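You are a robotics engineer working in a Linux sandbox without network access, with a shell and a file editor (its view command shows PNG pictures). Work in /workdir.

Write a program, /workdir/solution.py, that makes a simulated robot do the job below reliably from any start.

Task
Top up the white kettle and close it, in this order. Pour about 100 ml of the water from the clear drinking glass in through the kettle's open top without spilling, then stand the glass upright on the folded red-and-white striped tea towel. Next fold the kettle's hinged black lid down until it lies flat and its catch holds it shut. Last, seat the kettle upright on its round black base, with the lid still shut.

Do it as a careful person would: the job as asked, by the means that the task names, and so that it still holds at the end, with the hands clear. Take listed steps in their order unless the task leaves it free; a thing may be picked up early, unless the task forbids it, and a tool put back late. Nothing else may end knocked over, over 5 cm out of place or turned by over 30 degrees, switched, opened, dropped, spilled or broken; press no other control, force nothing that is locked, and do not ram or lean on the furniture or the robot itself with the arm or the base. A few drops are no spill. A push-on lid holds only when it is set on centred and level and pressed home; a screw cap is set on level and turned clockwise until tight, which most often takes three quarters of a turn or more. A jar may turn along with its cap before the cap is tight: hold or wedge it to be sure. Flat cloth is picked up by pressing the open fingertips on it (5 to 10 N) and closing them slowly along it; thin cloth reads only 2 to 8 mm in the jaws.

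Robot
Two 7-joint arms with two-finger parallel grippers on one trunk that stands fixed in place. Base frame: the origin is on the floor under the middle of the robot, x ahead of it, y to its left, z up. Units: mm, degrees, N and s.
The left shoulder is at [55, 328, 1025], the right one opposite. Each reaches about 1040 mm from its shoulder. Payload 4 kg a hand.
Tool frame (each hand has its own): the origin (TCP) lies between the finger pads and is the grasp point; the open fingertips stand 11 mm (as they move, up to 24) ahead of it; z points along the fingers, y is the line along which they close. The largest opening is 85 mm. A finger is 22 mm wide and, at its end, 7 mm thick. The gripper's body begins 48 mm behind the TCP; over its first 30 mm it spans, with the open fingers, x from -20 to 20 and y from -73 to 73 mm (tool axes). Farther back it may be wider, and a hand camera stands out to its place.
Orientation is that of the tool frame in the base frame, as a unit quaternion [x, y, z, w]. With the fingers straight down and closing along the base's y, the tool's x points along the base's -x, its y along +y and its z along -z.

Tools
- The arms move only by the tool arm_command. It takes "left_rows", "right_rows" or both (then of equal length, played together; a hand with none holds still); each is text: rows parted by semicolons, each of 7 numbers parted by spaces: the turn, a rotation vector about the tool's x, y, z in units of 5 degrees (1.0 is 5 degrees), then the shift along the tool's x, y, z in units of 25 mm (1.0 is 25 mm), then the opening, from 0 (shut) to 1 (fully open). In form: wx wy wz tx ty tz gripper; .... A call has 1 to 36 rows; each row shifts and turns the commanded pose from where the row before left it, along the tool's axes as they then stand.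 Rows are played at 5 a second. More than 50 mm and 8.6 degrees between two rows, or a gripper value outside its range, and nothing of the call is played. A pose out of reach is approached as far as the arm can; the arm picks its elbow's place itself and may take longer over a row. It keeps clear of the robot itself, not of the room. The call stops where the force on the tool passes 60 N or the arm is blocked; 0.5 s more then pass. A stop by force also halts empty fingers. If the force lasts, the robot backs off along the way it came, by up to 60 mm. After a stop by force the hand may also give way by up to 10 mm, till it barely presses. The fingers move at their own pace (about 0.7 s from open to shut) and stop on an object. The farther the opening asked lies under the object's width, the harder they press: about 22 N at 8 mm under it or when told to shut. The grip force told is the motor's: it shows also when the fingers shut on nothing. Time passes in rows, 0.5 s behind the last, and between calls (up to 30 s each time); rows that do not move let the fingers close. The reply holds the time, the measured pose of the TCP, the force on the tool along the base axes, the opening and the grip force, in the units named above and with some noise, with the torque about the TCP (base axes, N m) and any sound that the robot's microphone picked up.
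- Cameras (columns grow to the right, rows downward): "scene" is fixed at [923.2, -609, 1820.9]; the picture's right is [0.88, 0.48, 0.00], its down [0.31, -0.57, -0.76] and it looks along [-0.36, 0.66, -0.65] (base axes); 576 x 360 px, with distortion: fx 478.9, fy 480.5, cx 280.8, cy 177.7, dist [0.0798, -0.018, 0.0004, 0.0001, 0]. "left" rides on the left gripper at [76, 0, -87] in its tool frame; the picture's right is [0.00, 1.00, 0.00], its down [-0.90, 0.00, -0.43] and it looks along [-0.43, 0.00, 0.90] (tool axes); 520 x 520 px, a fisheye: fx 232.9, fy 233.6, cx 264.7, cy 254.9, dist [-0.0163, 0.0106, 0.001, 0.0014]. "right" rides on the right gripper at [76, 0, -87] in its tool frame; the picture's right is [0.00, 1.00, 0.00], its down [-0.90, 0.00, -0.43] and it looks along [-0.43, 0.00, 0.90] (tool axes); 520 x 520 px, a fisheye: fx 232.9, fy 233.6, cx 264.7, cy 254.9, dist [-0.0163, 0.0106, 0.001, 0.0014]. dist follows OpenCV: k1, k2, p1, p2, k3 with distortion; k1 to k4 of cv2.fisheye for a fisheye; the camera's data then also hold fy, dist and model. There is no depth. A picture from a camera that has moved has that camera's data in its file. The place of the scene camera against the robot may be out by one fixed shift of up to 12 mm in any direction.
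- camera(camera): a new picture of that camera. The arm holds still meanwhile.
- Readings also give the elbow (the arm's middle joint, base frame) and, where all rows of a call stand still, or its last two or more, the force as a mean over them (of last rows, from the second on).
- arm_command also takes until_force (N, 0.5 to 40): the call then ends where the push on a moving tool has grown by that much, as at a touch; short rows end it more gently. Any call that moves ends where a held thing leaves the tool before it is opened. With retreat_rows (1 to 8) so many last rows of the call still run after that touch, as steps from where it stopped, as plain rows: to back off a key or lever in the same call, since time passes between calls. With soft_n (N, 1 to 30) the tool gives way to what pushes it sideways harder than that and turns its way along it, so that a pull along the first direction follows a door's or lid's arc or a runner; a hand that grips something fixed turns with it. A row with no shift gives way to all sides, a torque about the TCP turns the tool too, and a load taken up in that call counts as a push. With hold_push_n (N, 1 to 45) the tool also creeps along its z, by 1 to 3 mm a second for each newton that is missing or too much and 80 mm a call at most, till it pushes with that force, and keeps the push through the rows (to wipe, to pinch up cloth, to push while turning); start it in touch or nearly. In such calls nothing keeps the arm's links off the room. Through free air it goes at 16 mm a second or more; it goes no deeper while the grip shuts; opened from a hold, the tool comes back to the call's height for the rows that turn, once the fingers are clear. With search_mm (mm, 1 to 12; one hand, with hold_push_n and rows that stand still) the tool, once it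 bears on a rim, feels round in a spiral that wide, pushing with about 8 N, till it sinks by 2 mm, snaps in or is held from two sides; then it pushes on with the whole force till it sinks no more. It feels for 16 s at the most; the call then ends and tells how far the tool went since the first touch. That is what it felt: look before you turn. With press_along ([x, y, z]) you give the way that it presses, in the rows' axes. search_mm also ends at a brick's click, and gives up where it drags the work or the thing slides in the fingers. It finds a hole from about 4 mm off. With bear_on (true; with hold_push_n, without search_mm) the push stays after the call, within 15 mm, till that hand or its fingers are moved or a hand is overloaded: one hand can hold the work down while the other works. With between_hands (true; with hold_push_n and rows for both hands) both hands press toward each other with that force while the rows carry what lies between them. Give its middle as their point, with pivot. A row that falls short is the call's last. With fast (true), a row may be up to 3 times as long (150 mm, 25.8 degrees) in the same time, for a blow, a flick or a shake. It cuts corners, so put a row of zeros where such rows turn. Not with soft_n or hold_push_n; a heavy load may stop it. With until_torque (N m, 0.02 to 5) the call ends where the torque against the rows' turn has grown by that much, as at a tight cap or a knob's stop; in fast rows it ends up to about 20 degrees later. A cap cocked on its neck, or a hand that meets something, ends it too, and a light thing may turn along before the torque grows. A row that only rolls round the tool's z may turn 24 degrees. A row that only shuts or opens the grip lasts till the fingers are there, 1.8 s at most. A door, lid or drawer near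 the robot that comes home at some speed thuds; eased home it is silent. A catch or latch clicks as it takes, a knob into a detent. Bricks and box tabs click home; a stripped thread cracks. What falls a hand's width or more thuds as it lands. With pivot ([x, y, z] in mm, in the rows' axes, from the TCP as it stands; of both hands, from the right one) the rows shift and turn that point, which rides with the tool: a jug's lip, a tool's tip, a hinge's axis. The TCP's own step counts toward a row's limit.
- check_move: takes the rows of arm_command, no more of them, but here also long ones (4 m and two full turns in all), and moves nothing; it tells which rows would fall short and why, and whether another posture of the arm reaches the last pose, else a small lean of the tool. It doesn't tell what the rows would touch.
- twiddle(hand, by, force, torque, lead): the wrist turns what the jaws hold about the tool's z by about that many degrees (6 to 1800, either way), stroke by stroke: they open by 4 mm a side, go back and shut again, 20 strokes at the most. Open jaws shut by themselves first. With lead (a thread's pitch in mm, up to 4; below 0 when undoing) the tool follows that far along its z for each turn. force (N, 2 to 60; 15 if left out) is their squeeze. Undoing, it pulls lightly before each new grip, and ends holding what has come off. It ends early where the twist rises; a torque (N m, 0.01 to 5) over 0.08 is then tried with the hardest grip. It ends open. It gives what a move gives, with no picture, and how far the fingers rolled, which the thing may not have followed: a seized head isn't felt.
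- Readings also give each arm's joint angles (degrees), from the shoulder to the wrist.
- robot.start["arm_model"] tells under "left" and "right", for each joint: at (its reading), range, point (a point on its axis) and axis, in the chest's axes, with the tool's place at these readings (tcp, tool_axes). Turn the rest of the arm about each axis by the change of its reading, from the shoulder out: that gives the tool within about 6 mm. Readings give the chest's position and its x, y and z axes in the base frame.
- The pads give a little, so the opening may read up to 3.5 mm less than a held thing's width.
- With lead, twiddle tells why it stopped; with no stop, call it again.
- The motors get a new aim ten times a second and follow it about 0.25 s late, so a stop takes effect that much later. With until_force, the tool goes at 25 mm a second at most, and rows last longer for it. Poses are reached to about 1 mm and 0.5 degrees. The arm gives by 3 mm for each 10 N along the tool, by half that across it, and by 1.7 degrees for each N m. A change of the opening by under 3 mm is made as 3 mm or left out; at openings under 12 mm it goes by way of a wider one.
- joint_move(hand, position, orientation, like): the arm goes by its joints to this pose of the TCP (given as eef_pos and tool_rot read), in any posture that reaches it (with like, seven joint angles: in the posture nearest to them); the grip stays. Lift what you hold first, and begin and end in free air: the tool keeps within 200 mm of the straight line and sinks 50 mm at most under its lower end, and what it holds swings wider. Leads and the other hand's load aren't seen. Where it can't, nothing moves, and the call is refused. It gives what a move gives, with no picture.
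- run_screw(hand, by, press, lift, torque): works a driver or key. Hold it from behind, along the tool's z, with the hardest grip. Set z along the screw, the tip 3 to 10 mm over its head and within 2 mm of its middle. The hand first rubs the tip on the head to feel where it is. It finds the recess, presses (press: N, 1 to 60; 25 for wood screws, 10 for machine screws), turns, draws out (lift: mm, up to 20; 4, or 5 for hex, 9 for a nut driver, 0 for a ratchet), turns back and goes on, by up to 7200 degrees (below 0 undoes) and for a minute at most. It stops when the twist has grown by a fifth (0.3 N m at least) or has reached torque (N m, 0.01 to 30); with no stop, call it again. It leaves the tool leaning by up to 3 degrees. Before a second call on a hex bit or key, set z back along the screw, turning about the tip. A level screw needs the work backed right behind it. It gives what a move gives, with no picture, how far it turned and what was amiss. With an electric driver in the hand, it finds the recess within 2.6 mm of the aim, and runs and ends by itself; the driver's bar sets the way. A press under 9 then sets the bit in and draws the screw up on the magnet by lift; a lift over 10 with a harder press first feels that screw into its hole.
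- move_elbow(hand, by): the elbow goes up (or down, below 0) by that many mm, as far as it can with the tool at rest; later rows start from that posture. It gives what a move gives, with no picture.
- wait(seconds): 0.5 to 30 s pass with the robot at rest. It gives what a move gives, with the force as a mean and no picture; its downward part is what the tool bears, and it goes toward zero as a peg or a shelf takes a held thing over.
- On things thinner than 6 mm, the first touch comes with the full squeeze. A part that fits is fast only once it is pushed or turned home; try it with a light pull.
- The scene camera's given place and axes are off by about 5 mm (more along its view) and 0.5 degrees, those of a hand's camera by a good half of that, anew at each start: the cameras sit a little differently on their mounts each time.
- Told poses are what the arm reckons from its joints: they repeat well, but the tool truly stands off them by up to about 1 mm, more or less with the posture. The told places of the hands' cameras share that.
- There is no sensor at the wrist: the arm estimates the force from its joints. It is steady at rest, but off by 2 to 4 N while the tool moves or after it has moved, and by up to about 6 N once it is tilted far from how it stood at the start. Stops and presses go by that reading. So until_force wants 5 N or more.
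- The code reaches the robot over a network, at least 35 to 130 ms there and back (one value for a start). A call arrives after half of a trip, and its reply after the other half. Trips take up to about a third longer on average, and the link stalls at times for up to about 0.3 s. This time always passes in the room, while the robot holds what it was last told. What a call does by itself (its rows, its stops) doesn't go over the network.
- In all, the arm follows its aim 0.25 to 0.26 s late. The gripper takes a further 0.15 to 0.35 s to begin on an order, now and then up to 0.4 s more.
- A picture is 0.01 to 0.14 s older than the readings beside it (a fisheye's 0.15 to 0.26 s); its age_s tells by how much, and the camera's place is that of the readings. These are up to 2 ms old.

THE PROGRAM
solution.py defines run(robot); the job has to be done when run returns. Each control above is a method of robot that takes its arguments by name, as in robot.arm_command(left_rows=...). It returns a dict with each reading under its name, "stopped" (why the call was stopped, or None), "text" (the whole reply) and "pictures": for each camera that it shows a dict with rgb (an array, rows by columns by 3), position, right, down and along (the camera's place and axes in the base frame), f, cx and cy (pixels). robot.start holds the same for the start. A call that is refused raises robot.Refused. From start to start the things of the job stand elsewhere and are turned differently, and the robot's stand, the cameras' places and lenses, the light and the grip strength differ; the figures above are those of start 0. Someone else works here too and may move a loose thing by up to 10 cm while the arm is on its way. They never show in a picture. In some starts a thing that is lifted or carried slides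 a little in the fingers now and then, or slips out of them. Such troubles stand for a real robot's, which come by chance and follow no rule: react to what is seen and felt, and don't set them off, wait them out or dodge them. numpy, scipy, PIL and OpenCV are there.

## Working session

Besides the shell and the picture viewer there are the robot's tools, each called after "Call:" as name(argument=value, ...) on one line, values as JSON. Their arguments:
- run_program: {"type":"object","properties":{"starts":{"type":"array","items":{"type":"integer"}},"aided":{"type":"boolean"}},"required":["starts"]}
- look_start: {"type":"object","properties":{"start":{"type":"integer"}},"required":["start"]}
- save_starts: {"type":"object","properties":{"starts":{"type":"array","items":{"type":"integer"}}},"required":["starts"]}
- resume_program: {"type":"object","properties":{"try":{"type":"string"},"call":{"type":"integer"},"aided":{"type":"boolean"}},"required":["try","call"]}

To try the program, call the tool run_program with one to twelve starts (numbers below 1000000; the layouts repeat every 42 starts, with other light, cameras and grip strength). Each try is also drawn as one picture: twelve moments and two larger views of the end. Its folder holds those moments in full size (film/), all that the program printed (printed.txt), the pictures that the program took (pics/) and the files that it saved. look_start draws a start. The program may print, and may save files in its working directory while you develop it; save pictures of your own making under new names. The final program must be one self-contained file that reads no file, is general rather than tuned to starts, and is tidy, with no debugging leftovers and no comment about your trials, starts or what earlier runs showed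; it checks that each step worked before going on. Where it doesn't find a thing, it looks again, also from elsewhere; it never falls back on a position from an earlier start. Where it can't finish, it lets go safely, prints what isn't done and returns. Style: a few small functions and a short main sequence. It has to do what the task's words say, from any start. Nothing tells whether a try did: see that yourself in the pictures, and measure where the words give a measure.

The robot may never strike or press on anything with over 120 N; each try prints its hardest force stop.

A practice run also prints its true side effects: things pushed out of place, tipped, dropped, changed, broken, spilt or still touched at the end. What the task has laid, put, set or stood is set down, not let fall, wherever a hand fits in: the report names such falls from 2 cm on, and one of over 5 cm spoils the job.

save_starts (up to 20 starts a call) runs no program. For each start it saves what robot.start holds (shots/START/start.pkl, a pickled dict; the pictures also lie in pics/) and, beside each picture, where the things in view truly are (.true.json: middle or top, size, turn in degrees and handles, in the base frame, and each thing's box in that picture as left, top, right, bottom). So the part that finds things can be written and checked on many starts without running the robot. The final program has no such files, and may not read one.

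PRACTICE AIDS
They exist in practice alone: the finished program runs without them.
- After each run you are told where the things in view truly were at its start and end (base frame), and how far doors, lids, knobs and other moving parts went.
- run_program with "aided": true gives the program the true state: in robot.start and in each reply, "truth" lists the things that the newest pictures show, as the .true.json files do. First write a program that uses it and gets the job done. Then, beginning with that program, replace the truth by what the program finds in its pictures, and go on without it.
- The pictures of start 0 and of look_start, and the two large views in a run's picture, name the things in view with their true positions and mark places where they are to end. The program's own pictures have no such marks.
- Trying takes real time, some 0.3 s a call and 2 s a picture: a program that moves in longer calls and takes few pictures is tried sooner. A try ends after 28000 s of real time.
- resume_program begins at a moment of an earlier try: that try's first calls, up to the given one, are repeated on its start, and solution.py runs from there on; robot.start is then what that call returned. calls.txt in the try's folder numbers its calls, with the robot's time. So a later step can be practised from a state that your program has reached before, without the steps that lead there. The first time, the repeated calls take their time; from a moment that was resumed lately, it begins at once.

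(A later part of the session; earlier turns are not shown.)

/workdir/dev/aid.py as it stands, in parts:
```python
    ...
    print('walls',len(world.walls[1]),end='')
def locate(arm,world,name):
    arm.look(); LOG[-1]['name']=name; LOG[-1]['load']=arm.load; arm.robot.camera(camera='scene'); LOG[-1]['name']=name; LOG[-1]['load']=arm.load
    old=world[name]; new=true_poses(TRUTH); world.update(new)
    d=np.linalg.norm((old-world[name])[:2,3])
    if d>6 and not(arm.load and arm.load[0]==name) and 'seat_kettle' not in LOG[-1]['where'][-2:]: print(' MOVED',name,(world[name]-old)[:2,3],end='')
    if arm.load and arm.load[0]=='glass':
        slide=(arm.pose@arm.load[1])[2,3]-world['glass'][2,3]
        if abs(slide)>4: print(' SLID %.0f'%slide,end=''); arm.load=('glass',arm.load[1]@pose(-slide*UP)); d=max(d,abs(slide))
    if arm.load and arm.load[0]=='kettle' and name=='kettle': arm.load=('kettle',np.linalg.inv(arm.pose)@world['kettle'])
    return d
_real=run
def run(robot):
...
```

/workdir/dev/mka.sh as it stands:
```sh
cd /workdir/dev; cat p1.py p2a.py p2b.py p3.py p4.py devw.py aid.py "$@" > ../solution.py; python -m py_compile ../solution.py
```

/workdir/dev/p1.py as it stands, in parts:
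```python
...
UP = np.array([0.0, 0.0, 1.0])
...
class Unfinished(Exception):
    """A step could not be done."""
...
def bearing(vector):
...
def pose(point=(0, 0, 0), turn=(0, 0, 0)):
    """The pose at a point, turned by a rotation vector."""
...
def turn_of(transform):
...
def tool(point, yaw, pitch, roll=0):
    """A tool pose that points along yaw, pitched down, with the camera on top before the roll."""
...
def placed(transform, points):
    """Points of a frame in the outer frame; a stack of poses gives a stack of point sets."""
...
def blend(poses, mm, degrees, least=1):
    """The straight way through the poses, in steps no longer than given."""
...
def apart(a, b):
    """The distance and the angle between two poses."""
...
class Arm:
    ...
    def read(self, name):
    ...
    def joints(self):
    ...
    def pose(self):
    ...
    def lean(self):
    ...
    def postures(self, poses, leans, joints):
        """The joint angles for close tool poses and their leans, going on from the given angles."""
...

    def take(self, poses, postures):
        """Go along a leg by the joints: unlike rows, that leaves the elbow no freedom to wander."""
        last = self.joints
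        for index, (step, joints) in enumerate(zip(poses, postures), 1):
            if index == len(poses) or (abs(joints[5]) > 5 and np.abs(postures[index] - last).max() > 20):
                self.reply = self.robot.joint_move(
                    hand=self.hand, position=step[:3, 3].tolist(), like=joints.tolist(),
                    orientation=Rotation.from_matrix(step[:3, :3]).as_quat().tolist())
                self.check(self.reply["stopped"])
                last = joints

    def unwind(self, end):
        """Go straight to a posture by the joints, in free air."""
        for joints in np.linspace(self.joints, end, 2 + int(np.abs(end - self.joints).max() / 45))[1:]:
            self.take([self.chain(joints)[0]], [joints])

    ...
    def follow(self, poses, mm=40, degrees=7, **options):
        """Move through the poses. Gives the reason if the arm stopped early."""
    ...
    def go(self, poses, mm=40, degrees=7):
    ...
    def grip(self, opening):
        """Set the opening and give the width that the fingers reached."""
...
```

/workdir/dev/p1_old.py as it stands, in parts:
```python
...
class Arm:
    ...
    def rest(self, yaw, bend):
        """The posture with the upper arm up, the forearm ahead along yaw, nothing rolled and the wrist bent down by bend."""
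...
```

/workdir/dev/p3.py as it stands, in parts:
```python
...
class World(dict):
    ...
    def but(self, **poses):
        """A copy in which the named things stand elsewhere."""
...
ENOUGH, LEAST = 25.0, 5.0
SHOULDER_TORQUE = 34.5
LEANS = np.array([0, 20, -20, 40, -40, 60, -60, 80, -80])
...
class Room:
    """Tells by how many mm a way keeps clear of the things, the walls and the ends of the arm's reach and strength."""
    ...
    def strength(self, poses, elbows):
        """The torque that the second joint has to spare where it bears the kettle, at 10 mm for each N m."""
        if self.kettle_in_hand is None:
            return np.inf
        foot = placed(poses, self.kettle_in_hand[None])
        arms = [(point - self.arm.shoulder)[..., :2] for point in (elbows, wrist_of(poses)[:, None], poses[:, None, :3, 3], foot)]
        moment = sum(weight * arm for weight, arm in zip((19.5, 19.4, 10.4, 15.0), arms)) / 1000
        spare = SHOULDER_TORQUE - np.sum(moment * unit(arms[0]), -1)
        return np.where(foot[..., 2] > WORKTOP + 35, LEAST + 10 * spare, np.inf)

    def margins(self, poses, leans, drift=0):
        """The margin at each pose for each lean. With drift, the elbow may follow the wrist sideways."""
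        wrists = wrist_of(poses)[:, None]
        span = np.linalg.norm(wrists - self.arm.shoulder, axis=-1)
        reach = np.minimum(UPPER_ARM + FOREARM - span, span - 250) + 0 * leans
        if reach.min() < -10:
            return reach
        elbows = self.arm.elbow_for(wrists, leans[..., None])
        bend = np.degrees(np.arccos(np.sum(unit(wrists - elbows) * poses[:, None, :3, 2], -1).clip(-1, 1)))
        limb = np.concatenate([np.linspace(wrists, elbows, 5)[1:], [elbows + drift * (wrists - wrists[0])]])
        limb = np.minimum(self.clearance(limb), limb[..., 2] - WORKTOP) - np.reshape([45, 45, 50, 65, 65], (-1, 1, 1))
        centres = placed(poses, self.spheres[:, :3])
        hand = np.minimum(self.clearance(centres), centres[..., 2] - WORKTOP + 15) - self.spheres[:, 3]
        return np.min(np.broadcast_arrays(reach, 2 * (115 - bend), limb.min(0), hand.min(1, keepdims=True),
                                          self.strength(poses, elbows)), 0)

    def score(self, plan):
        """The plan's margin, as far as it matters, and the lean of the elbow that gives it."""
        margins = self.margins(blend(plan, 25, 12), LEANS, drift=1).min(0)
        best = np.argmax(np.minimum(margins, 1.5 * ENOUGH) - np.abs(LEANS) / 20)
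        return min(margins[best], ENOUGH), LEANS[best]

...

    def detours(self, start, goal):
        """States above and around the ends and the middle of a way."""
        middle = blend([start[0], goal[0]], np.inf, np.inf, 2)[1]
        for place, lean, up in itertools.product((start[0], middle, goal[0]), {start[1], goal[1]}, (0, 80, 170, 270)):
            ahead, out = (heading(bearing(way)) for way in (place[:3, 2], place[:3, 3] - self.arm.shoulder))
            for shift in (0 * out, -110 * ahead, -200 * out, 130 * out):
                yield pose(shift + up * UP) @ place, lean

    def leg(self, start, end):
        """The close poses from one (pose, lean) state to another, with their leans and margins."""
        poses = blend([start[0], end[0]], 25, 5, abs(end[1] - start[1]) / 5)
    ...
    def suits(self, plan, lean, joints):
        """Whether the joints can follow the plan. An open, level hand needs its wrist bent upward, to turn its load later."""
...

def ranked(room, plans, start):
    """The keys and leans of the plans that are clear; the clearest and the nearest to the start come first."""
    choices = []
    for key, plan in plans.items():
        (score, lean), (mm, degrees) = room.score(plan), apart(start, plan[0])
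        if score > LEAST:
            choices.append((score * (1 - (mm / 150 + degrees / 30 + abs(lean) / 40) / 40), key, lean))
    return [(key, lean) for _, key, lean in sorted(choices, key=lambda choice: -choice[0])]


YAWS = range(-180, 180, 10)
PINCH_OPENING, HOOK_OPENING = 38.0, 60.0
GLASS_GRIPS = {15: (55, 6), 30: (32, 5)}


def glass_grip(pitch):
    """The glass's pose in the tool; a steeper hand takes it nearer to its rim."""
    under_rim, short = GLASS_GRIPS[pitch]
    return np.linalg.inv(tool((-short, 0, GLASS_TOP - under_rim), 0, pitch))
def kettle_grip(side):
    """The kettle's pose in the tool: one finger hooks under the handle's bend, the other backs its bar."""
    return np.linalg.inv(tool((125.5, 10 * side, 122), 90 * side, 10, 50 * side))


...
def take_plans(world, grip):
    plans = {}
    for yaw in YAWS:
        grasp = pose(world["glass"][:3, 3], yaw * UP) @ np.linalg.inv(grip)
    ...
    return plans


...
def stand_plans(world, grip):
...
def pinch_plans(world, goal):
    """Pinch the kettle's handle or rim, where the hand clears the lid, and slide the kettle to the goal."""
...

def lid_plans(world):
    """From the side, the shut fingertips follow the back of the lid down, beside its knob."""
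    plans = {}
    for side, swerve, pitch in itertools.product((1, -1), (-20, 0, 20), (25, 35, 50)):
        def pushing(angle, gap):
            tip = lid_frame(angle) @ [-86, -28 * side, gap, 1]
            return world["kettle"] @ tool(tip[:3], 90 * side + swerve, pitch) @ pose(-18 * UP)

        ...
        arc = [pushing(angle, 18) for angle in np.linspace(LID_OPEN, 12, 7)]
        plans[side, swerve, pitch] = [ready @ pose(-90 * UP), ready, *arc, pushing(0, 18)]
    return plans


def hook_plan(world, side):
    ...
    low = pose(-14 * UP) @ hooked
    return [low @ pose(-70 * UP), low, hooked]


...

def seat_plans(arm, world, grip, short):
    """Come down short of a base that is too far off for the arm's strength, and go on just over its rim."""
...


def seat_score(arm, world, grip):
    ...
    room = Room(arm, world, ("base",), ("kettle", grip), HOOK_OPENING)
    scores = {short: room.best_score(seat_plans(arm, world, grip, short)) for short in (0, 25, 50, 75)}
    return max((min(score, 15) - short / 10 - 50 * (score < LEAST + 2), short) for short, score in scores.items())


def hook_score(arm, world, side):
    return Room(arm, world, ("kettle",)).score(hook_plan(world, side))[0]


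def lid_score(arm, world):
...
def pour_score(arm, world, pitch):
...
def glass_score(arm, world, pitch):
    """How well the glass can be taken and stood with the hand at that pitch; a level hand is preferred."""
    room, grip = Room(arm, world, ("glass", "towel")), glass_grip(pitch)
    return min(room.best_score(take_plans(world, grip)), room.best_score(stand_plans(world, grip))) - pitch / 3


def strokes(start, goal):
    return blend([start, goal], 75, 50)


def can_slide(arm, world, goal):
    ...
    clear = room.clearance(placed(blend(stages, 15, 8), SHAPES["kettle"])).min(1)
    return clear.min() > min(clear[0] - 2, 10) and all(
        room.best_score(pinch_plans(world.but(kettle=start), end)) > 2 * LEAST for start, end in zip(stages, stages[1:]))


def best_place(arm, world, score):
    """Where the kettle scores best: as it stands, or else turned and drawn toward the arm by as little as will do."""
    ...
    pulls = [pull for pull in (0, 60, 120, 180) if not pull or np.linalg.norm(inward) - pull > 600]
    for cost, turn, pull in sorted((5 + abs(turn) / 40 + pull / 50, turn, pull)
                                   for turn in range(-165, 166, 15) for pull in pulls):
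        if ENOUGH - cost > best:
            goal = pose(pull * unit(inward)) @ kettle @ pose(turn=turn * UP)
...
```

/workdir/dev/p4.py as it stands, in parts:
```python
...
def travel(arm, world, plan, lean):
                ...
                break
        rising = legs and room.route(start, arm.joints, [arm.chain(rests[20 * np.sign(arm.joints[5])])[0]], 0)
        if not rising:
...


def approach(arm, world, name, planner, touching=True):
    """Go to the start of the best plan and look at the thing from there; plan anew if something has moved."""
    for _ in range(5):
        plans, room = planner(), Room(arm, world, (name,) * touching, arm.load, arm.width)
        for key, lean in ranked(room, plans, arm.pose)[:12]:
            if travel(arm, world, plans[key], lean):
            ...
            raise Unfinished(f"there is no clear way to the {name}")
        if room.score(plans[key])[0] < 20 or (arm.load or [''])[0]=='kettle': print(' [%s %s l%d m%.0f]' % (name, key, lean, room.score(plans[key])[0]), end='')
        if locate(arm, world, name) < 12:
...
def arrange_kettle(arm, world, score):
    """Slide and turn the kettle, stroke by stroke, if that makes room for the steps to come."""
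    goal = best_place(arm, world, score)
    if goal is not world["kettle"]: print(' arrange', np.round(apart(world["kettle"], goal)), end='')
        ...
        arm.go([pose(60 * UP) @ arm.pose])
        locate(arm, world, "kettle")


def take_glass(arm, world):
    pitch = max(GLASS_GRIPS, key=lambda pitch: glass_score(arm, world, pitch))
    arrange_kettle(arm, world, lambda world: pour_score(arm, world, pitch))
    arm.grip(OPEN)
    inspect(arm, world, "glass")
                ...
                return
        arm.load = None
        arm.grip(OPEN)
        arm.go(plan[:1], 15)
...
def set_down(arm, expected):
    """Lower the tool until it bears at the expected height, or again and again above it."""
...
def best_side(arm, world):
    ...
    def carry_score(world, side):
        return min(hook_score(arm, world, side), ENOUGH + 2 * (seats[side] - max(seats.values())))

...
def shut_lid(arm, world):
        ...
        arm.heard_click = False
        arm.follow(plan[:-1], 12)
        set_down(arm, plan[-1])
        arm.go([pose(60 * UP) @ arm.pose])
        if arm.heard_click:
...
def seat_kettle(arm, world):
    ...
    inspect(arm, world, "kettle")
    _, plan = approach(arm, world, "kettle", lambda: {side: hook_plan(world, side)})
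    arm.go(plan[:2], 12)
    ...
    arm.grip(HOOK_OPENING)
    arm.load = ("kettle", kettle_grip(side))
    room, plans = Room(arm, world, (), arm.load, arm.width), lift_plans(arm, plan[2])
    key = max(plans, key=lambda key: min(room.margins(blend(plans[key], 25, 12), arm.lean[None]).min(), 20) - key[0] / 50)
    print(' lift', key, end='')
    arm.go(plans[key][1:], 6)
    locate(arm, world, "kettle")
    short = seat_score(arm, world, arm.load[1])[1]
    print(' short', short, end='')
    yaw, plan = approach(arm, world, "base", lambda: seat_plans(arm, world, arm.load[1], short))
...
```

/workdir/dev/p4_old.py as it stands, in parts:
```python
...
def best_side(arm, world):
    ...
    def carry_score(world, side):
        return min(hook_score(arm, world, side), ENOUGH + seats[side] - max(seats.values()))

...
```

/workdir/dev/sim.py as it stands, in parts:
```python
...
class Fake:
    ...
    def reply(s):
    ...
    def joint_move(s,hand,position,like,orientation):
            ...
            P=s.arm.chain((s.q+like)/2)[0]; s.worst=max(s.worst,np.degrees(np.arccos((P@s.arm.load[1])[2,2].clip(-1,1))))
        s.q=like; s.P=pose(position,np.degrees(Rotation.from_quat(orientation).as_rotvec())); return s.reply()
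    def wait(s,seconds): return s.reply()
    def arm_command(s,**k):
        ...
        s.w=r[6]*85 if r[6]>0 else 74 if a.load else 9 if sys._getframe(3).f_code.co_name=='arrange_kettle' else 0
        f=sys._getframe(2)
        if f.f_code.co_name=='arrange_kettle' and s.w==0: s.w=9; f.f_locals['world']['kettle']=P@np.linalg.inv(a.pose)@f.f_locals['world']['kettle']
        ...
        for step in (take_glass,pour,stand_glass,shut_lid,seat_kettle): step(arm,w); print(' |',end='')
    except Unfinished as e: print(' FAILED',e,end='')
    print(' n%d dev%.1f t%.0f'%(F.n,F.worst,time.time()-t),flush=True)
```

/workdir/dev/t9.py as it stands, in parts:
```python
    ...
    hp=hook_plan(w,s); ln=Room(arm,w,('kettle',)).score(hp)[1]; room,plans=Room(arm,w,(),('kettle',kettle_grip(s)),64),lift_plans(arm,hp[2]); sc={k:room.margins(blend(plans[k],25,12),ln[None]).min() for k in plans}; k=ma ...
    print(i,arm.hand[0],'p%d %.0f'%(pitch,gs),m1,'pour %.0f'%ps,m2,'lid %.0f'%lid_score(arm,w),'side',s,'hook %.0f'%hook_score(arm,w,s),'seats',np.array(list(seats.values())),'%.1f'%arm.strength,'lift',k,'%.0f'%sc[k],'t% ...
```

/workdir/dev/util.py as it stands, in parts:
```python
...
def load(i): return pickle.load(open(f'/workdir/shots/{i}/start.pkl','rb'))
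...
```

```bash
cd /workdir/dev; python - <<'E'
s=open('p3.py').read()
s=s.replace("SHOULDER_TORQUE = 34.5","SHOULDER_TORQUE = 35.2")
s=s.replace("    return np.linalg.inv(tool((125.5, 10 * side, 122), 90 * side, 10, 50 * side))","    return np.linalg.inv(tool((125.5, 0, 124), 105 * side, 10, 50 * side) @ pose(12 * UP))")
a=s.index("    plans = {}\n    for key, pinch in enumerate(pinches):"); b=s.index("def lid_plans")
s=s[:a]+'''    ways = [(pose(60 * UP) @ pinch, pinch) for pinch in pinches]
    if apart(kettle, goal)[0] < 20:
        bars = [tool((126, 0, 100), yaw, 10) for yaw in range(80, 281, 25)]
        ways += [(bar @ pose(-60 * UP), bar @ pose(5 * UP)) for bar in bars]
    plans = {}
    for key, (ready, pinch) in enumerate(ways):
        if np.min(lid.query(placed(blend([ready, pinch], 10, 90), hand[:, :3]))[0] - hand[:, 3]) > 8:
            plans[key] = [kettle @ ready, *blend([kettle, goal], 25, 10) @ pinch, goal @ ready]
    return plans


'''+s[b:]
a=s.index("    return [low @ pose(-70 * UP), low, hooked]"); b=s.index("def seat_plans")
s=s[:a]+"    return [low @ pose(-70 * UP), low, hooked, pose(95 * UP) @ hooked]\n\n\n"+s[b:]
s=s.replace('''Room(arm, world, ("kettle",)).score(hook_plan(world, side))[0]''','''Room(arm, world, ("kettle",), ("kettle", kettle_grip(side))).score(hook_plan(world, side))[0]''')
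s=s.replace("for short in (0, 25, 50, 75)}","for short in (0, 15, 30, 45)}")
s=s.replace("max((min(score, 15) - short / 10 - 50 * (score < LEAST + 2), short)","max((min(score, 20) - short - 50 * (score < LEAST + 1), short)")
s=s.replace("return blend([start, goal], 75, 50)","return blend([start, goal], 75, 60)")
open('p3.py','w').write(s)

s=open('p1.py').read()
s=s.replace("    def take(self, poses, postures):","    def take(self, poses, postures, step_size=20):").replace(".max() > 20):",".max() > step_size):")
s=s.replace("    def unwind(self, end):",'''    def guide(self, poses):
        """Go through the poses in small steps by the joints, with the elbow leaning as it does."""
        poses = blend(poses, 12, 4)
        self.take(poses[1:], self.postures(poses, self.lean, self.joints)[1:], 8)

    def unwind(self, end):''')
open('p1.py','w').write(s)

s=open('p4.py').read()
s=s.replace("def approach(arm, world, name, planner, touching=True):","def approach(arm, world, name, planner, touching=True, to_hold=None):").replace("(name,) * touching, arm.load, arm.width)","(name,) * touching, arm.load or to_hold, arm.width)")
a=s.index("    goal = best_place(arm, world, score)"); b=s.index("def take_glass")
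s=s[:a]+'''    for _ in range(8):
        goal = best_place(arm, world, score)
        if goal is world["kettle"]:
            return
        print(' arrange', np.round(apart(world["kettle"], goal)), end='')
        arm.grip(PINCH_OPENING)
        stroke = np.linalg.inv(world["kettle"]) @ strokes(world["kettle"], goal)[1]
        _, plan = approach(arm, world, "kettle", lambda: pinch_plans(world, world["kettle"] @ stroke))
        arm.follow(plan[:2], 15, until_force=15)
        if apart(arm.pose, plan[1])[0] < 5 and 3 < arm.grip(0) < 28:
            arm.guide(plan[1:-1])
            plan.reverse()
        arm.grip(PINCH_OPENING)
        arm.go(plan[:1], 15)
        locate(arm, world, "kettle")


'''+s[b:]
a=s.index('''    _, plan = approach(arm, world, "kettle", lambda: {side: hook_plan'''); b=s.index('''    locate(arm, world, "kettle")\n    short''')
s=s[:a]+'''    load = ("kettle", kettle_grip(side))
    _, plan = approach(arm, world, "kettle", lambda: {side: hook_plan(world, side)}, to_hold=load)
    arm.go(plan[:2], 12)
    arm.go(plan[2:3], 5)
    arm.grip(HOOK_OPENING)
    arm.load = load
    arm.go(plan[3:], 6)
'''+s[b:]
s=s.replace("min(hook_score(arm, world, side), ENOUGH + 2 * (seats[side] - max(seats.values())))","min(hook_score(arm, world, side), ENOUGH + seats[side] - max(seats.values()))")
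open('p4.py','w').write(s)

s=open('aid.py').read()
s=s.replace("""    if arm.load and arm.load[0]=='kettle' and name=='kettle': arm.load=('kettle',np.linalg.inv(arm.pose)@world['kettle'])""","""    if arm.load and arm.load[0]=='kettle' and name=='kettle':
        g=np.linalg.inv(arm.pose)@world['kettle']; E=np.linalg.inv(arm.load[1])@g; print(' dev',np.round(E[:3,3]).astype(int),np.round(turn_of(E)).astype(int),end=''); arm.load=('kettle',g)
        if E[2,3]<-40: raise Unfinished('not lifted')""")
open('aid.py','w').write(s)

s=open('sim.py').read()
a=s.index("        f=sys._getframe(2)"); b=s.index("        return s.reply()\ndef locate")
s=s[:a]+s[b:]
s=s.replace("def locate(","""_g=Arm.guide
def guide(arm,poses):
    w=sys._getframe(1).f_locals['world']; w['kettle']=poses[-1]@np.linalg.inv(poses[0])@w['kettle']; _g(arm,poses)
Arm.guide=guide
def locate(""")
open('sim.py','w').write(s)
E
(python sim.py $(seq 0 2 41) > o1.txt 2>&1 & python sim.py $(seq 1 2 41) > o2.txt 2>&1; wait); cat o1.txt o2.txt | sort -n
```

```text
0 unwind | | | seats [-0. 20.] arrange [ 0. 75.] unwind arrange [ 0. 30.] | seats [-0. 20.] arrange [  0. 105.] arrange [ 0. 60.] arrange [ 0. 30.] short 0 [base 140 l80 m21] | n246 dev1.7 t14
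1 unwind | [kettle (0, 1) l0 m12] | | seats [ 8. 20.] arrange [ 0. 15.] | seats [ 8. 20.] arrange [ 0. 15.] arrange [60.  0.] short 0 [base 140 l80 m25] | n152 dev1.2 t22
2 arrange [ 0. 75.] arrange [ 0. 45.] unwind | cannot cannot [kettle (50, -1) l20 m16] | | seats [20 20] | seats [20 20] short 0 [base -20 l0 m25] unwind | n161 dev1.0 t11
3 unwind | | | seats [20 20] arrange [ 0. 15.] | seats [20 20] short 0 [base -115 l40 m25] | n122 dev0.8 t3
4 unwind | | | seats [20 20] arrange [ 0. 30.] unwind | seats [20 20] short 0 [base -125 l40 m25] | n142 dev1.1 t4
5 unwind | | | seats [20 20] arrange [ 0. 45.] | seats [20 20] arrange [ 0. 90.] arrange [ 0. 60.] arrange [ 0. 30.] cannot FAILED there is no clear way to the kettle n169 dev1.3 t15
6 unwind | | | seats [ 14. -63.] arrange [ 0. 90.] arrange [ 0. 45.] unwind | seats [ 14. -63.] unwind short 0 [base -105 l60 m14] | n167 dev1.2 t6
7 unwind | | | seats [20 20] | seats [20 20] RANGE [  64.   62.   71.   72. -206.   -3.  199.] short 0 [base -105 l60 m25] RANGE [  62.   70.   67.   79. -208.    9.  195.] RANGE [  63.   71.   66.   77. -225.    8.  211.] RANGE [  63.   71.   66.   77. -225.    8.  211.] RANGE [  73.   67.   69.   90. -217.   10.  202.] | n116 dev2.1 t3
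8 unwind | | | seats [-74. -20.] arrange [180.  15.] unwind arrange [120. 105.] arrange [ 0. 90.] [kettle 48 l0 m18] arrange [ 0. 30.] [kettle 61 l0 m14] | seats [-74. -20.] unwind short 30 [base 140 l80 m10] | n219 dev2.1 t14
9 arrange [ 0. 45.] unwind [glass 30 l0 m8] | | | seats [20 20] | seats [20 20] unwind short 0 [base -125 l60 m25] | n161 dev1.2 t5
10 unwind | | | seats [20 20] arrange [ 0. 15.] unwind | seats [20 20] unwind short 0 [base -160 l-40 m25] | n138 dev1.1 t5
11 unwind | | | seats [20 20] arrange [ 0. 30.] | seats [20 20] short 0 [base 140 l20 m25] | n108 dev0.1 t3
12 unwind | | | seats [20 20] | seats [20 20] short 0 [base 125 l40 m25] | n104 dev1.4 t3
13 unwind | | | seats [20 20] arrange [  0. 150.] arrange [ 0. 15.] | seats [20 20] [kettle 1 l80 m14] short 0 [base -130 l40 m25] | n141 dev0.9 t14
14 arrange [60. 15.] unwind | | | seats [ 7. 20.] | seats [ 7. 20.] short 0 [base 145 l80 m25] | n128 dev1.0 t4
15 unwind | | | seats [20 20] | seats [20 20] short 0 [base -45 l0 m25] | n92 dev1.2 t3
16 unwind | | | seats [20 20] | seats [20 20] short 0 [base -100 l40 m25] | n110 dev0.9 t2
17 unwind | | | seats [20 20] unwind | seats [20 20] short 0 [base 135 l0 m25] | n125 dev1.1 t4
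18 unwind | | | seats [20 20] | seats [20 20] short 0 [base -115 l80 m25] | n126 dev1.0 t3
19 arrange [ 0. 75.] arrange [ 0. 30.] unwind | | | seats [20 20] | seats [20 20] short 0 [base -115 l20 m25] | n154 dev1.1 t6
20 unwind | | | seats [20 20] | seats [20 20] short 0 [base -125 l40 m25] | n115 dev1.2 t3
21 arrange [ 0. 75.] arrange [ 0. 45.] | | | seats [-3. 18.] | seats [-3. 18.] short 0 [base 140 l80 m18] | n155 dev1.6 t5
22 unwind | | | seats [20 20] unwind | seats [20 20] short 0 [base 175 l0 m25] | n123 dev1.2 t4
23 arrange [ 0. 30.] unwind | | | seats [20 20] | seats [20 20] short 0 [base -120 l40 m25] | n138 dev1.0 t4
24 unwind | | | seats [15. 20.] arrange [  0. 135.] arrange [ 0. 90.] arrange [ 0. 45.] | seats [15. 20.] short 0 cannot [base 135 l80 m25] | n193 dev1.7 t6
25 unwind | | | seats [ 8. 20.] arrange [ 0. 15.] | seats [ 8. 20.] short 0 [base 140 l80 m25] | n122 dev0.8 t3
26 unwind | | | seats [20 20] arrange [ 0. 15.] unwind | seats [20 20] unwind short 0 [base -160 l-20 m25] | n139 dev0.8 t5
27 arrange [ 0. 60.] arrange [ 0. 30.] unwind FAILED there is no clear way to the glass n51 dev0.0 t3
28 unwind | | | seats [20 20] arrange [ 0. 15.] | seats [20 20] short 0 [base -110 l20 m25] | n127 dev0.9 t3
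29 unwind | | | seats [20 20] arrange [ 0. 15.] | seats [20 20] short 0 [base -115 l60 m25] | n123 dev0.9 t3
30 arrange [ 0. 45.] unwind | | | seats [20 20] unwind | seats [20 20] short 0 [base -125 l0 m25] | n152 dev0.8 t5
31 unwind | | | seats [20. 12.] arrange [  0. 135.] arrange [ 0. 90.] arrange [ 0. 45.] unwind | seats [20. 12.] short 0 [base -110 l60 m25] | n185 dev0.5 t6
32 unwind | | | seats [20 20] arrange [ 0. 15.] | seats [20 20] short 0 [base -110 l60 m25] | n119 dev1.0 t3
33 unwind | | | seats [20 20] arrange [  0. 135.] arrange [60.  0.] unwind | seats [20 20] short 0 [base -120 l60 m25] | n163 dev0.9 t5
34 arrange [ 0. 30.] [kettle 58 l40 m13] arrange [ 0. 15.] unwind | | | seats [ 9. 20.] arrange [ 0. 30.] | seats [ 9. 20.] short 0 cannot [base 140 l80 m25] | n170 dev1.1 t17
35 unwind | | | seats [ 7. 20.] arrange [  0. 135.] arrange [ 0. 90.] arrange [ 0. 45.] | seats [ 7. 20.] short 0 [base 145 l80 m25] | n197 dev0.9 t5
36 unwind | | | seats [20 20] arrange [ 0. 30.] unwind | seats [20 20] unwind short 0 [base -175 l-40 m25] | n142 dev1.0 t4
37 arrange [ 0. 45.] unwind | | | seats [20 20] | seats [20 20] short 0 [base -125 l60 m25] | n146 dev0.9 t3
38 unwind | | | seats [20 20] arrange [  0. 105.] unwind arrange [ 0. 45.] [kettle 53 l20 m12] | seats [20 20] cannot FAILED there is no clear way to the kettle n152 dev1.0 t8
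39 unwind | | | seats [20. 16.] arrange [ 0. 90.] unwind arrange [ 0. 45.] | seats [20. 16.] unwind short 0 [base -105 l80 m25] | n181 dev1.5 t6
40 unwind | | | seats [20 20] arrange [ 0. 30.] unwind | seats [20 20] unwind short 0 [base -115 l0 m25] | n122 dev1.4 t4
41 unwind | | | seats [ 7. 20.] arrange [  0. 135.] arrange [ 0. 75.] arrange [ 0. 30.] | seats [ 7. 20.] short 0 [base 145 l80 m25] | n209 dev0.9 t5
```

```bash
cd /workdir/dev; python - <<'E'
s=open('p3.py').read()
s=s.replace('''    def margins(self, poses, leans, drift=0):
        """The margin at each pose for each lean. With drift, the elbow may follow the wrist sideways."""''','''    def margins(self, poses, leans, by_rows=False):
        """The margin at each pose for each lean. In rows the elbow drifts with the wrist, most if that is straight."""''')
s=s.replace("[elbows + drift * (wrists - wrists[0])]","[elbows + by_rows * (wrists - wrists[0])]")
s=s.replace("""        return np.min(np.broadcast_arrays(reach, 2 * (115 - bend), limb.min(0), hand.min(1, keepdims=True),
                                          self.strength(poses, elbows)), 0)""","""        wrist = np.minimum(2 * (115 - bend), 8 + bend if by_rows else np.inf)
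        return np.min(np.broadcast_arrays(reach, wrist, limb.min(0), hand.min(1, keepdims=True),
                                          self.strength(poses, elbows)), 0)""")
s=s.replace("LEANS, drift=1)","LEANS, by_rows=True)")
open('p3.py','w').write(s)
E
cat > dbg4.py <<'E'
import sys
src=open('sim.py').read().replace("    except Unfinished as e: print(' FAILED',e,end='')","    except Unfinished as e: print(' FAILED',e,end=''); pickle.dump((w,arm.reply,arm.opening),open('fail%d.pkl'%i,'wb'))")
exec(src)
k=w['kettle']; d=k[:3,3]-arm.shoulder
print('K',np.hypot(*d[:2]),bearing(d),'h',(bearing(k[:3,0])-bearing(d)+180)%360-180,'q',arm.joints,'lid',w.lid_angle)
for t in range(-180,180,15):
    w2=w.but(kettle=k@pose(turn=t*UP)); w2.lid_angle=82; print(t,'h %.0f'%((bearing(w2['kettle'][:3,0])-bearing(d)+180)%360-180),'lid %.0f'%lid_score(arm,w2),'hook %.0f %.0f'%(hook_score(arm,w2,1),hook_score(arm,w2,-1)))
for side in(1,-1):
    pl=hook_plan(w,side); room=Room(arm,w,('kettle',),('kettle',kettle_grip(side))); print(side,room.margins(blend(pl,25,12),LEANS,True).min(0))
    r2=Room(arm,w,(),None,85); print('start margin',r2.margins(pl[0][None],LEANS))
    sc,l=room.score(pl)
    for b in(-20,20): print(arm.postures(blend(pl,25,5),l,arm.senses*[0,8,0,90,0,b,0])[[0,-1]])
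E
python dbg4.py 5; python dbg4.py 38
```

```text
5 unwind | | | seats [20 20] arrange [ 0. 45.] [kettle 53 l80 m19] | seats [20 20] arrange [ 0. 90.] [kettle 56 l60 m17] arrange [60. 30.] unwind cannot FAILED there is no clear way to the kettle n171 dev0.9 t15
K 837.604017028337 -16.991212051462053 h 167.99121205146207 q [  5.  28.   0.  97. -82.  20.  96.] lid 0
-180 h -12 lid -149 hook -321 -431
-165 h 3 lid -203 hook -394 -367
-150 h 18 lid -115 hook -452 -288
-135 h 33 lid -42 hook -492 -199
-120 h 48 lid 25 hook -514 -114
-105 h 63 lid 25 hook -517 -26
-90 h 78 lid 25 hook -501 -31
-75 h 93 lid 25 hook -467 -16
-60 h 108 lid 25 hook -415 15
-45 h 123 lid 25 hook -347 25
-30 h 138 lid 25 hook -264 25
-15 h 153 lid 20 hook -169 25
0 h 168 lid -56 hook -65 25
15 h -177 lid -104 hook -36 -37
30 h -162 lid -25 hook -9 -107
45 h -147 lid 25 hook 3 -208
60 h -132 lid 25 hook 25 -298
75 h -117 lid 25 hook 25 -376
90 h -102 lid 25 hook 25 -438
105 h -87 lid 25 hook 15 -483
120 h -72 lid 25 hook -32 -510
135 h -57 lid 25 hook -61 -518
150 h -42 lid 0 hook -149 -507
165 h -27 lid -71 hook -234 -478
1 [-65. -65. -65. -65. -65. -65. -65. -65. -65.]
start margin [[-65. -65. -65. -65. -65. -65. -65. -65. -65.]]
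[[-12.  86. -18.   0. -63. 116. 140.]
 [ -8.  79. 343.   0. -67. 113. 852.]]
[[-12.  86. -18.   0. -63. 116. 140.]
 [ -8.  79. 343.   0. -67. 113. 852.]]
-1 [-16.   1. -27.  19. -30.  31. -31.  34. -33.]
start margin [[ 32.  32.  32.  32.  11.  32.  -9.  32. -23.]]
[[  72.   81.   83.   63.    0.   56. -135.]
 [  64.   73.   87.   57.   -1.   55. -125.]]
[[  72.   81.   83.   63.    0.   56. -135.]
 [  64.   73.   87.   57.   -1.   55. -125.]]
38 unwind | | | seats [20 20] arrange [60. 90.] unwind arrange [ 0. 45.] [kettle 50 l40 m12] | seats [20 20] short 0 [base -100 l0 m25] | n161 dev1.3 t6
K 766.1317258514814 -15.298139268317634 h -76.70186073168233 q [  40.   32.    0.   87. -113.  -68.   68.] lid 0
-180 h 103 lid 25 hook -364 25
-165 h 118 lid 25 hook -302 -9
-150 h 133 lid 25 hook -226 -20
-135 h 148 lid 25 hook -136 -21
-120 h 163 lid 25 hook -36 -15
-105 h 178 lid -49 hook -85 13
-90 h -167 lid -12 hook -44 -13
-75 h -152 lid 20 hook -20 -114
-60 h -137 lid 25 hook -8 -206
-45 h -122 lid 25 hook 25 -286
-30 h -107 lid 25 hook 25 -351
-15 h -92 lid 25 hook 25 -401
0 h -77 lid 25 hook 25 -432
15 h -62 lid 25 hook -10 -446
30 h -47 lid 25 hook -58 -442
45 h -32 lid 12 hook -142 -419
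60 h -17 lid -64 hook -230 -378
75 h -2 lid -152 hook -306 -321
90 h 13 lid -84 hook -367 -248
105 h 28 lid -38 hook -411 -162
120 h 43 lid 17 hook -438 -78
135 h 58 lid 25 hook -447 -92
150 h 73 lid 25 hook -437 -58
165 h 88 lid 25 hook -409 2
1 [ -6.  14. -17.  36. -20.  26. -20.  23. -21.]
start margin [[32. 32. 32. 32. 32. 32. 32. 32. 18.]]
[[ 71.  59.  48.  81.  75.  32. -81.]
 [ 63.  55.  49.  66.  57.  29. -54.]]
[[ 71.  59.  48.  81.  75.  32. -81.]
 [ 63.  55.  49.  66.  57.  29. -54.]]
-1 [-432. -432. -432. -432. -432. -432. -432. -432. -432.]
start margin [[-432. -432. -432. -432. -432. -432. -432. -432. -432.]]
[[ 22.  87.  19.   0. -54. 171.  95.]
 [ 22.  82. 218.   0.  75. 175. 780.]]
[[ 22.  87.  19.   0. -54. 171.  95.]
 [ 22.  82. 218.   0.  75. 175. 780.]]<string>:177: RuntimeWarning: invalid value encountered in arccos
```

```bash
cd /workdir/dev; python - <<'E'
s=open('p3.py').read()
a=s.index("    def score(self, plan):"); b=s.index("    def detours")
s=s[:a]+'''    def scores(self, plan):
        """The plan's least margin for each lean of the elbow."""
        return self.margins(blend(plan, 25, 12), LEANS, by_rows=True).min(0)

    def best_score(self, plans):
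        best = -np.inf
        for plan in plans.values():
            if best < ENOUGH:
                best = max(best, self.scores(plan).max())
        return min(best, ENOUGH)

'''+s[b:]
a=s.index("def ranked("); b=s.index("YAWS = ")
s=s[:a]+'''def ranked(room, plans, start):
    """The keys and leans of the plans that are clear and suit the joints; the clearest and nearest come first."""
    choices, tried = [], []
    for key, plan in plans.items():
        mm, degrees = apart(start, plan[0])
        for lean, score in zip(LEANS, room.scores(plan)):
            if score > LEAST:
                effort = mm / 150 + degrees / 30 + abs(lean) / 40
                choices.append((min(score, ENOUGH) * (1 - effort / 40) + min(score, 1.5 * ENOUGH) / 10, key, lean))
    for _, key, lean in sorted(choices, key=lambda choice: -choice[0]):
        starts = [room.arm.postures(plans[key][0][None], lean, room.arm.rest(0, bend))[0] for bend in (-20, 20)]
        starts += [joints + [0, 0, 0, 0, -180 * np.sign(joints[4]), -2 * joints[5], -180 * np.sign(joints[6])] for joints in starts]
        if tried.count(key) < 2 and any(room.suits(plans[key], lean, joints) for joints in starts):
            tried.append(key)
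            yield key, lean


'''+s[b:]
s=s.replace('''        starts = [room.arm.postures(plans[key][0][None], lean, room.arm.rest(0, bend))[0] for bend in (-20, 20)]
        starts += [joints + [0, 0, 0, 0, -180 * np.sign(joints[4]), -2 * joints[5], -180 * np.sign(joints[6])] for joints in starts]
        if tried.count(key) < 2 and any(room.suits(plans[key], lean, joints) for joints in starts):''','''        joints = room.arm.postures(plans[key][0][None], lean, np.zeros(7))[0]
        flipped = joints - [0, 0, 0, 0, np.copysign(180, joints[4]), 2 * joints[5], np.copysign(180, joints[6])]
        if tried.count(key) < 2 and (room.suits(plans[key], lean, joints) or room.suits(plans[key], lean, flipped)):''')
s=s.replace("itertools.product((1, -1), (-20, 0, 20), (25, 35, 50))","itertools.product((1, -1), (70, 90, 110, 135, 160), (25, 35, 50))").replace("90 * side + swerve, pitch)","yaw * side, pitch)").replace("for side, swerve, pitch in","for side, yaw, pitch in").replace("plans[side, swerve, pitch]","plans[side, yaw, pitch]")
s=s.replace("kettle_grip(side))).score(hook_plan(world, side))[0]","kettle_grip(side))).best_score({side: hook_plan(world, side)})")
s=s.replace('''    return min(room.best_score(take_plans(world, grip)), room.best_score(stand_plans(world, grip))) - pitch / 3''','''    return min(room.best_score(take_plans(world, grip)), room.best_score(stand_plans(world, grip)))''').replace("at that pitch; a level hand is preferred.","at that pitch.")
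open('p3.py','w').write(s)
s=open('p4.py').read()
s=s.replace("ranked(room, plans, arm.pose)[:12]","itertools.islice(ranked(room, plans, arm.pose), 12)").replace("room.score(plans[key])[0]","room.scores(plans[key])[list(LEANS).index(lean)]")
s=s.replace('''    pitch = max(GLASS_GRIPS, key=lambda pitch: glass_score(arm, world, pitch))
    arrange_kettle(arm, world, lambda world: pour_score(arm, world, pitch))
''','''    unhindered = {pitch: glass_score(arm, world.but(kettle=pose(-1000 * UP)), pitch) for pitch in GLASS_GRIPS}
    pitch = max(GLASS_GRIPS, key=lambda pitch: unhindered[pitch] - pitch / 3)
    arrange_kettle(arm, world, lambda world: min(pour_score(arm, world, pitch),
                                                 ENOUGH + glass_score(arm, world, pitch) - unhindered[pitch]))
''')
s=s.replace("rests[20 * np.sign(arm.joints[5])]","rests[np.copysign(20, arm.joints[5])]")
open('p4.py','w').write(s)
E
(python sim.py $(seq 0 2 41) > o1.txt 2>&1 & python sim.py $(seq 1 2 41) > o2.txt 2>&1; wait); cat o1.txt o2.txt | sort -n | sed 's/seats \[20 20\] //g; s/arrange/A/g; s/unwind/U/g; s/short 0 //'
```

```text
0 U | | | seats [-0. 20.] A [ 0. 75.] U A [  0. 150.] U A [ 0. 90.] A [ 0. 45.] | seats [-0. 20.] [base 145 l80 m20] | n244 dev1.1 t10
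1 U | [kettle (0, 1) l0 m12] | | seats [ 8. 20.] A [ 0. 30.] A [60.  0.] | U seats [ 8. 20.] [base 145 l60 m22] | n148 dev1.2 t17
2 A [ 0. 90.] A [ 0. 45.] U | | [towel 130 l0 m16] | | [base -10 l0 m32] U | n148 dev0.6 t15
3 U | | | A [ 0. 15.] | [base -110 l40 m32] | n122 dev1.3 t2
4 U | | | A [ 0. 30.] | [base -125 l40 m32] | n124 dev1.0 t2
5 U | | | A [  0. 135.] [kettle 53 l80 m19] A [ 0. 90.] [kettle 55 l80 m17] A [60. 30.] U | U [base 150 l60 m29] | n211 dev0.9 t12
6 U | | | seats [ 14. -62.] A [ 0. 90.] A [ 0. 45.] U | seats [ 14. -62.] U [base -105 l60 m14] | n169 dev1.2 t5
7 U | | | | [base -105 l60 m32] | n115 dev1.3 t2
8 U | | | seats [-74. -20.] A [180.  15.] U A [120. 105.] A [ 0. 90.] [kettle 48 l0 m18] A [ 0. 30.] [kettle 61 l0 m14] | seats [-74. -20.] U short 30 [base 140 l80 m10] | n226 dev2.1 t13
9 A [ 0. 75.] A [ 0. 45.] | | | | [base 150 l40 m32] | n153 dev1.7 t5
10 U | | | A [ 0. 15.] U | U [base -160 l-40 m32] | n141 dev1.1 t4
11 U | | | A [ 0. 30.] | [base 140 l20 m32] | n106 dev0.3 t2
12 U | | | | [base 145 l40 m32] | n108 dev0.9 t2
13 U | | | A [  0. 135.] A [ 0. 90.] [kettle 56 l60 m19] A [ 0. 45.] | RANGE [  20.   52.  -11.   24.  179.  -51. -168.] cannot cannot cannot cannot cannot cannot cannot cannot cannot cannot cannot cannot FAILED there is no clear way to the base n153 dev1.2 t7
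14 A [60. 15.] U | | | seats [ 7. 20.] | seats [ 7. 20.] [base 150 l80 m23] | n135 dev0.9 t4
15 U | | | | [base -45 l0 m32] | n92 dev1.2 t2
16 U | | | A [ 0. 15.] | [base -115 l40 m32] | n121 dev0.9 t2
17 U | | | U | U [base 145 l20 m32] | n125 dev1.1 t3
18 U | | | | [base -110 l80 m26] | n121 dev1.0 t2
19 A [ 0. 75.] U A [ 0. 30.] | | | | U [base -115 l20 m32] | n166 dev1.1 t5
20 U | | | | [base -125 l40 m32] | n107 dev1.2 t2
21 A [ 0. 75.] A [ 0. 45.] | | | seats [-3. 17.] | seats [-3. 17.] [base 145 l80 m17] | n157 dev1.4 t5
22 U | | | U | U [base 175 l0 m32] | n124 dev1.2 t3
23 A [ 0. 30.] U | | | | [base -120 l40 m31] | n130 dev0.9 t3
24 U | | | seats [15. 20.] A [ 60. 135.] FAILED there is no clear way to the kettle n58 dev0.9 t3
25 U | | | seats [ 8. 20.] A [ 0. 15.] | seats [ 8. 20.] [base 145 l60 m22] | n118 dev0.8 t2
26 U | | | A [ 0. 15.] U | U [base -160 l-20 m32] | n146 dev0.8 t4
27 A [ 0. 90.] A [ 0. 45.] | | | seats [ 8. 20.] A [ 0. 15.] | seats [ 8. 20.] [base 145 l60 m22] RANGE [  51.   68.   69.   93.  187.   31. -296.] RANGE [  51.   68.   69.   93.  187.   31. -296.] RANGE [  59.   65.   72.  106.  187.   36. -295.] | n162 dev1.1 t5
28 U | | | A [ 0. 30.] | [base -120 l-20 m32] | n131 dev1.0 t2
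29 U | | | A [ 0. 15.] | [base -115 l60 m32] | n126 dev0.7 t2
30 A [ 0. 45.] U | | | | [base -125 l0 m32] | n131 dev0.8 t3
31 U | | | seats [20. 12.] A [  0. 135.] A [ 0. 90.] A [ 0. 45.] | seats [20. 12.] [base -105 l60 m26] | n182 dev0.5 t5
32 U | | | A [ 0. 15.] | [base -110 l60 m32] | n121 dev0.7 t2
33 U | | | A [ 0. 30.] | [base -110 l60 m32] | n123 dev1.0 t4
34 A [ 0. 30.] [kettle 58 l40 m13] A [ 0. 15.] U | | | seats [ 9. 20.] A [ 0. 30.] | seats [ 9. 20.] [kettle -1 l40 m20] [base 145 l60 m22] | n167 dev1.1 t15
35 U | | | seats [ 7. 20.] A [  0. 120.] U [kettle 54 l80 m19] A [ 0. 60.] U A [ 0. 30.] | seats [ 7. 20.] U cannot [base 150 l60 m20] | n230 dev1.0 t8
36 U | | | A [ 0. 30.] U | U [base -175 l-40 m32] | n144 dev1.0 t4
37 A [ 0. 45.] U | | | | [base -120 l60 m32] | n139 dev0.7 t3
38 U | | | A [60. 90.] U A [ 0. 45.] [kettle 50 l40 m12] | [base -90 l20 m32] | n161 dev1.2 t6
39 U | | | seats [20. 16.] A [ 0. 90.] U A [ 0. 45.] | seats [20. 16.] U [base -110 l80 m26] | n174 dev1.5 t5
40 U | | | A [ 0. 30.] | U [base -115 l0 m32] | n146 dev1.1 t4
41 U | | | seats [ 7. 20.] A [ 0. 90.] A [ 0. 45.] | seats [ 7. 20.] cannot [base 150 l60 m20] | n184 dev0.7 t5
```

```bash
cd /workdir/dev; python - <<'E'
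s=open('p3.py').read()
s=s.replace("at 10 mm for each N m","at 20 mm for each N m").replace("LEAST + 10 * spare","LEAST + 20 * spare")
s=s.replace('''                yield pose(shift + up * UP) @ place, lean
''','''                yield pose(shift + up * UP) @ place, lean
        for place, swing, up in itertools.product((start, goal), (-40, 40), (0, 170)):
            yield pose(up * UP) @ place[0], place[1] + swing
''')
s=s.replace("pushing(0, 18)]","pushing(0, 18), pushing(0, 78)]")
s=s.replace('''    return blend([start, goal], 75, 60)''','''    """The kettle's poses as it is first turned on the spot, then drawn to the goal."""
    turned_only = pose(start[:3, 3] - goal[:3, 3]) @ goal
    stages = blend([start, turned_only, goal], 75, 60)
    return [start] + [stage for last, stage in zip(stages, stages[1:]) if max(apart(last, stage)) > 1]''')
s=s.replace("5 + abs(turn) / 40 + pull / 50","4 + abs(turn) / 25 + pull / 30")
s=s.replace('''    return clear.min() > min(clear[0] - 2, 10) and all(
        room.best_score(pinch_plans(world.but(kettle=start), end)) > 2 * LEAST for start, end in zip(stages, stages[1:]))''','''    return clear.min() > min(clear[0] - 2, 10) and all(
        room.best_score(pinch_plans(world.but(kettle=start), end)) > 2 * LEAST for start, end in zip(stages, stages[1:]))''')
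s=s.replace("        if ENOUGH - cost > best:","        if ENOUGH - cost > best and (turn or pull):")
open('p3.py','w').write(s)
s=open('p4.py').read()
s=s.replace('''        arm.follow(plan[:-1], 12)
        set_down(arm, plan[-1])
        arm.go([pose(60 * UP) @ arm.pose])''','''        arm.follow(plan[:-2], 12)
        set_down(arm, plan[-2])
        arm.go(plan[-1:])''')
s=s.replace("    arm.load = None\n    plan = hook_plan","    world[\"kettle\"], arm.load = arm.pose @ arm.load[1], None\n    plan = hook_plan")
open('p4.py','w').write(s)
E
cat > simall.sh <<'E'
(python sim.py $(seq $1 2 $2) > o1.txt 2>&1 & python sim.py $(seq $(($1+1)) 2 $2) > o2.txt 2>&1; wait); cat o1.txt o2.txt | sort -n | sed 's/seats \[20 20\] //g; s/arrange/A/g; s/unwind/U/g; s/short 0 //; s/ dev[01]\..//; s/\[ *0\. */[/g;s/\(cannot \)\{3,\}/CANNOT /g' 
E
sh simall.sh 0 41
```

```text
0 U | | | seats [ 5 20] A [75.] U A [150.] U A [90.] A [45.] | seats [ 5 20] [base 130 l80 m26] | n238 dev2.8 t10
1 U | [kettle (0, 1) l0 m12] | | seats [10. 20.] A [60. 30.] | seats [10. 20.] [kettle -1 l60 m20] [base 150 l60 m31] | n106 t13
2 A [75.] A [45.] U | | [towel 130 l0 m16] | | [base -20 l0 m32] | n124 t14
3 U | | | A [15.] | [base -110 l40 m32] | n124 t2
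4 U | | | A [30.] | [base -120 l20 m32] | n127 t2
5 U | | | A [135.] [kettle 53 l80 m19] A [90.] [kettle 55 l80 m17] A [45.] [kettle 58 l60 m19] | U [base 145 l40 m32] | n205 t6
6 U | | | seats [ 14. -62.] A [75.] A [45.] U | seats [ 14. -62.] U [base -90 l80 m14] | n171 t5
7 U | | | | [base -110 l40 m32] | n112 t2
8 U | | | seats [-74. -15.] A [180.  15.] U A [180.   0.] A [120.   0.] A [135.] A [60.] A [30.] | seats [-74. -15.] short 30 [base 140 l80 m15] | n198 t20
9 A [75.] A [45.] | | | | [base 120 l40 m31] | n155 t5
10 U | | | A [15.] U | U [base -160 l-40 m32] | n136 t4
11 U | | | A [30.] | [base 140 l20 m32] | n109 t2
12 U | | | | [base 140 l20 m31] | n96 t2
13 U | | | A [60. 60.] [kettle 54 l80 m12] A [60.  0.] | [base -140 l40 m32] | n166 t4
14 A [60. 15.] A [15.] U | | | seats [ 9. 20.] | seats [ 9. 20.] [base 150 l60 m26] | n149 t4
15 U | | | | [base -45 l0 m32] | n90 t2
16 U | | | | [base -105 l40 m32] | n109 t2
17 U | | | U | U [base 145 l0 m32] | n126 t4
18 U | | | | [base -115 l60 m32] | n118 t2
19 A [75.] U A [30.] | | | U | [base -120 l0 m31] | n165 t6
20 U | | | | [base -130 l-20 m32] | n110 t2
21 A [75.] A [45.] | | | seats [ 3. 20.] | seats [ 3. 20.] [base 135 l80 m22] | n148 t5
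22 U | | | U | U [base 175 l0 m32] | n122 t4
23 A [30.] U | | | | [base -125 l40 m32] | n131 t4
24 U | | | A [15.] | [base -110 l80 m25] | n127 t2
25 U | | | seats [10. 20.] | seats [10. 20.] [base 150 l60 m31] | n105 t2
26 U | | | A [15.] U | [base -165 l-20 m32] | n139 t3
27 A [90.] A [45.] | | | seats [11. 20.] A [15.] | seats [11. 20.] [base 150 l60 m31] | n164 t6
28 U | | | A [30.] | [base -125 l0 m32] | n131 t2
29 U | | | A [15.] | [base -115 l40 m32] | n126 t2
30 A [45.] U | | | | [base -125 l0 m32] | n133 t3
31 U | | | seats [20. 12.] A [120.] [kettle 60 l80 m18] A [60.] A [30.] | seats [20. 12.] [base -115 l60 m32] | n178 t5
32 U | | | A [15.] | [base -110 l40 m32] | n123 t2
33 U | | | A [15.] | [base -115 l40 m32] | n126 t2
34 A [30.] [kettle 58 l40 m13] A [15.] U | | | seats [12. 20.] A [30.] | seats [12. 20.] [kettle -1 l40 m20] [base 150 l60 m32] | n161 t11
35 U | | | seats [ 9. 20.] A [120.] U [kettle 54 l80 m19] A [60.] U A [30.] | seats [ 9. 20.] U cannot [base 150 l60 m26] | n213 t8
36 U | | | A [30.] U | [base -170 l-20 m32] | n139 t3
37 A [45.] U | | | | [base -120 l40 m32] | n140 t3
38 U | | | A [105.] U A [45.] U [kettle 53 l20 m12] | [base -95 l0 m32] | n179 t6
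39 U | | | seats [20. 16.] A [90.] U A [45.] | seats [20. 16.] U [base -105 l60 m32] | n170 t5
40 U | | | A [30.] | U [base -115 l0 m32] | n146 t3
41 U | | | seats [ 9. 20.] A [90.] A [45.] | seats [ 9. 20.] cannot [base 150 l60 m26] | n173 t4
```

```bash
cd /workdir/dev; sh mka.sh
```

```text
(no output)
```

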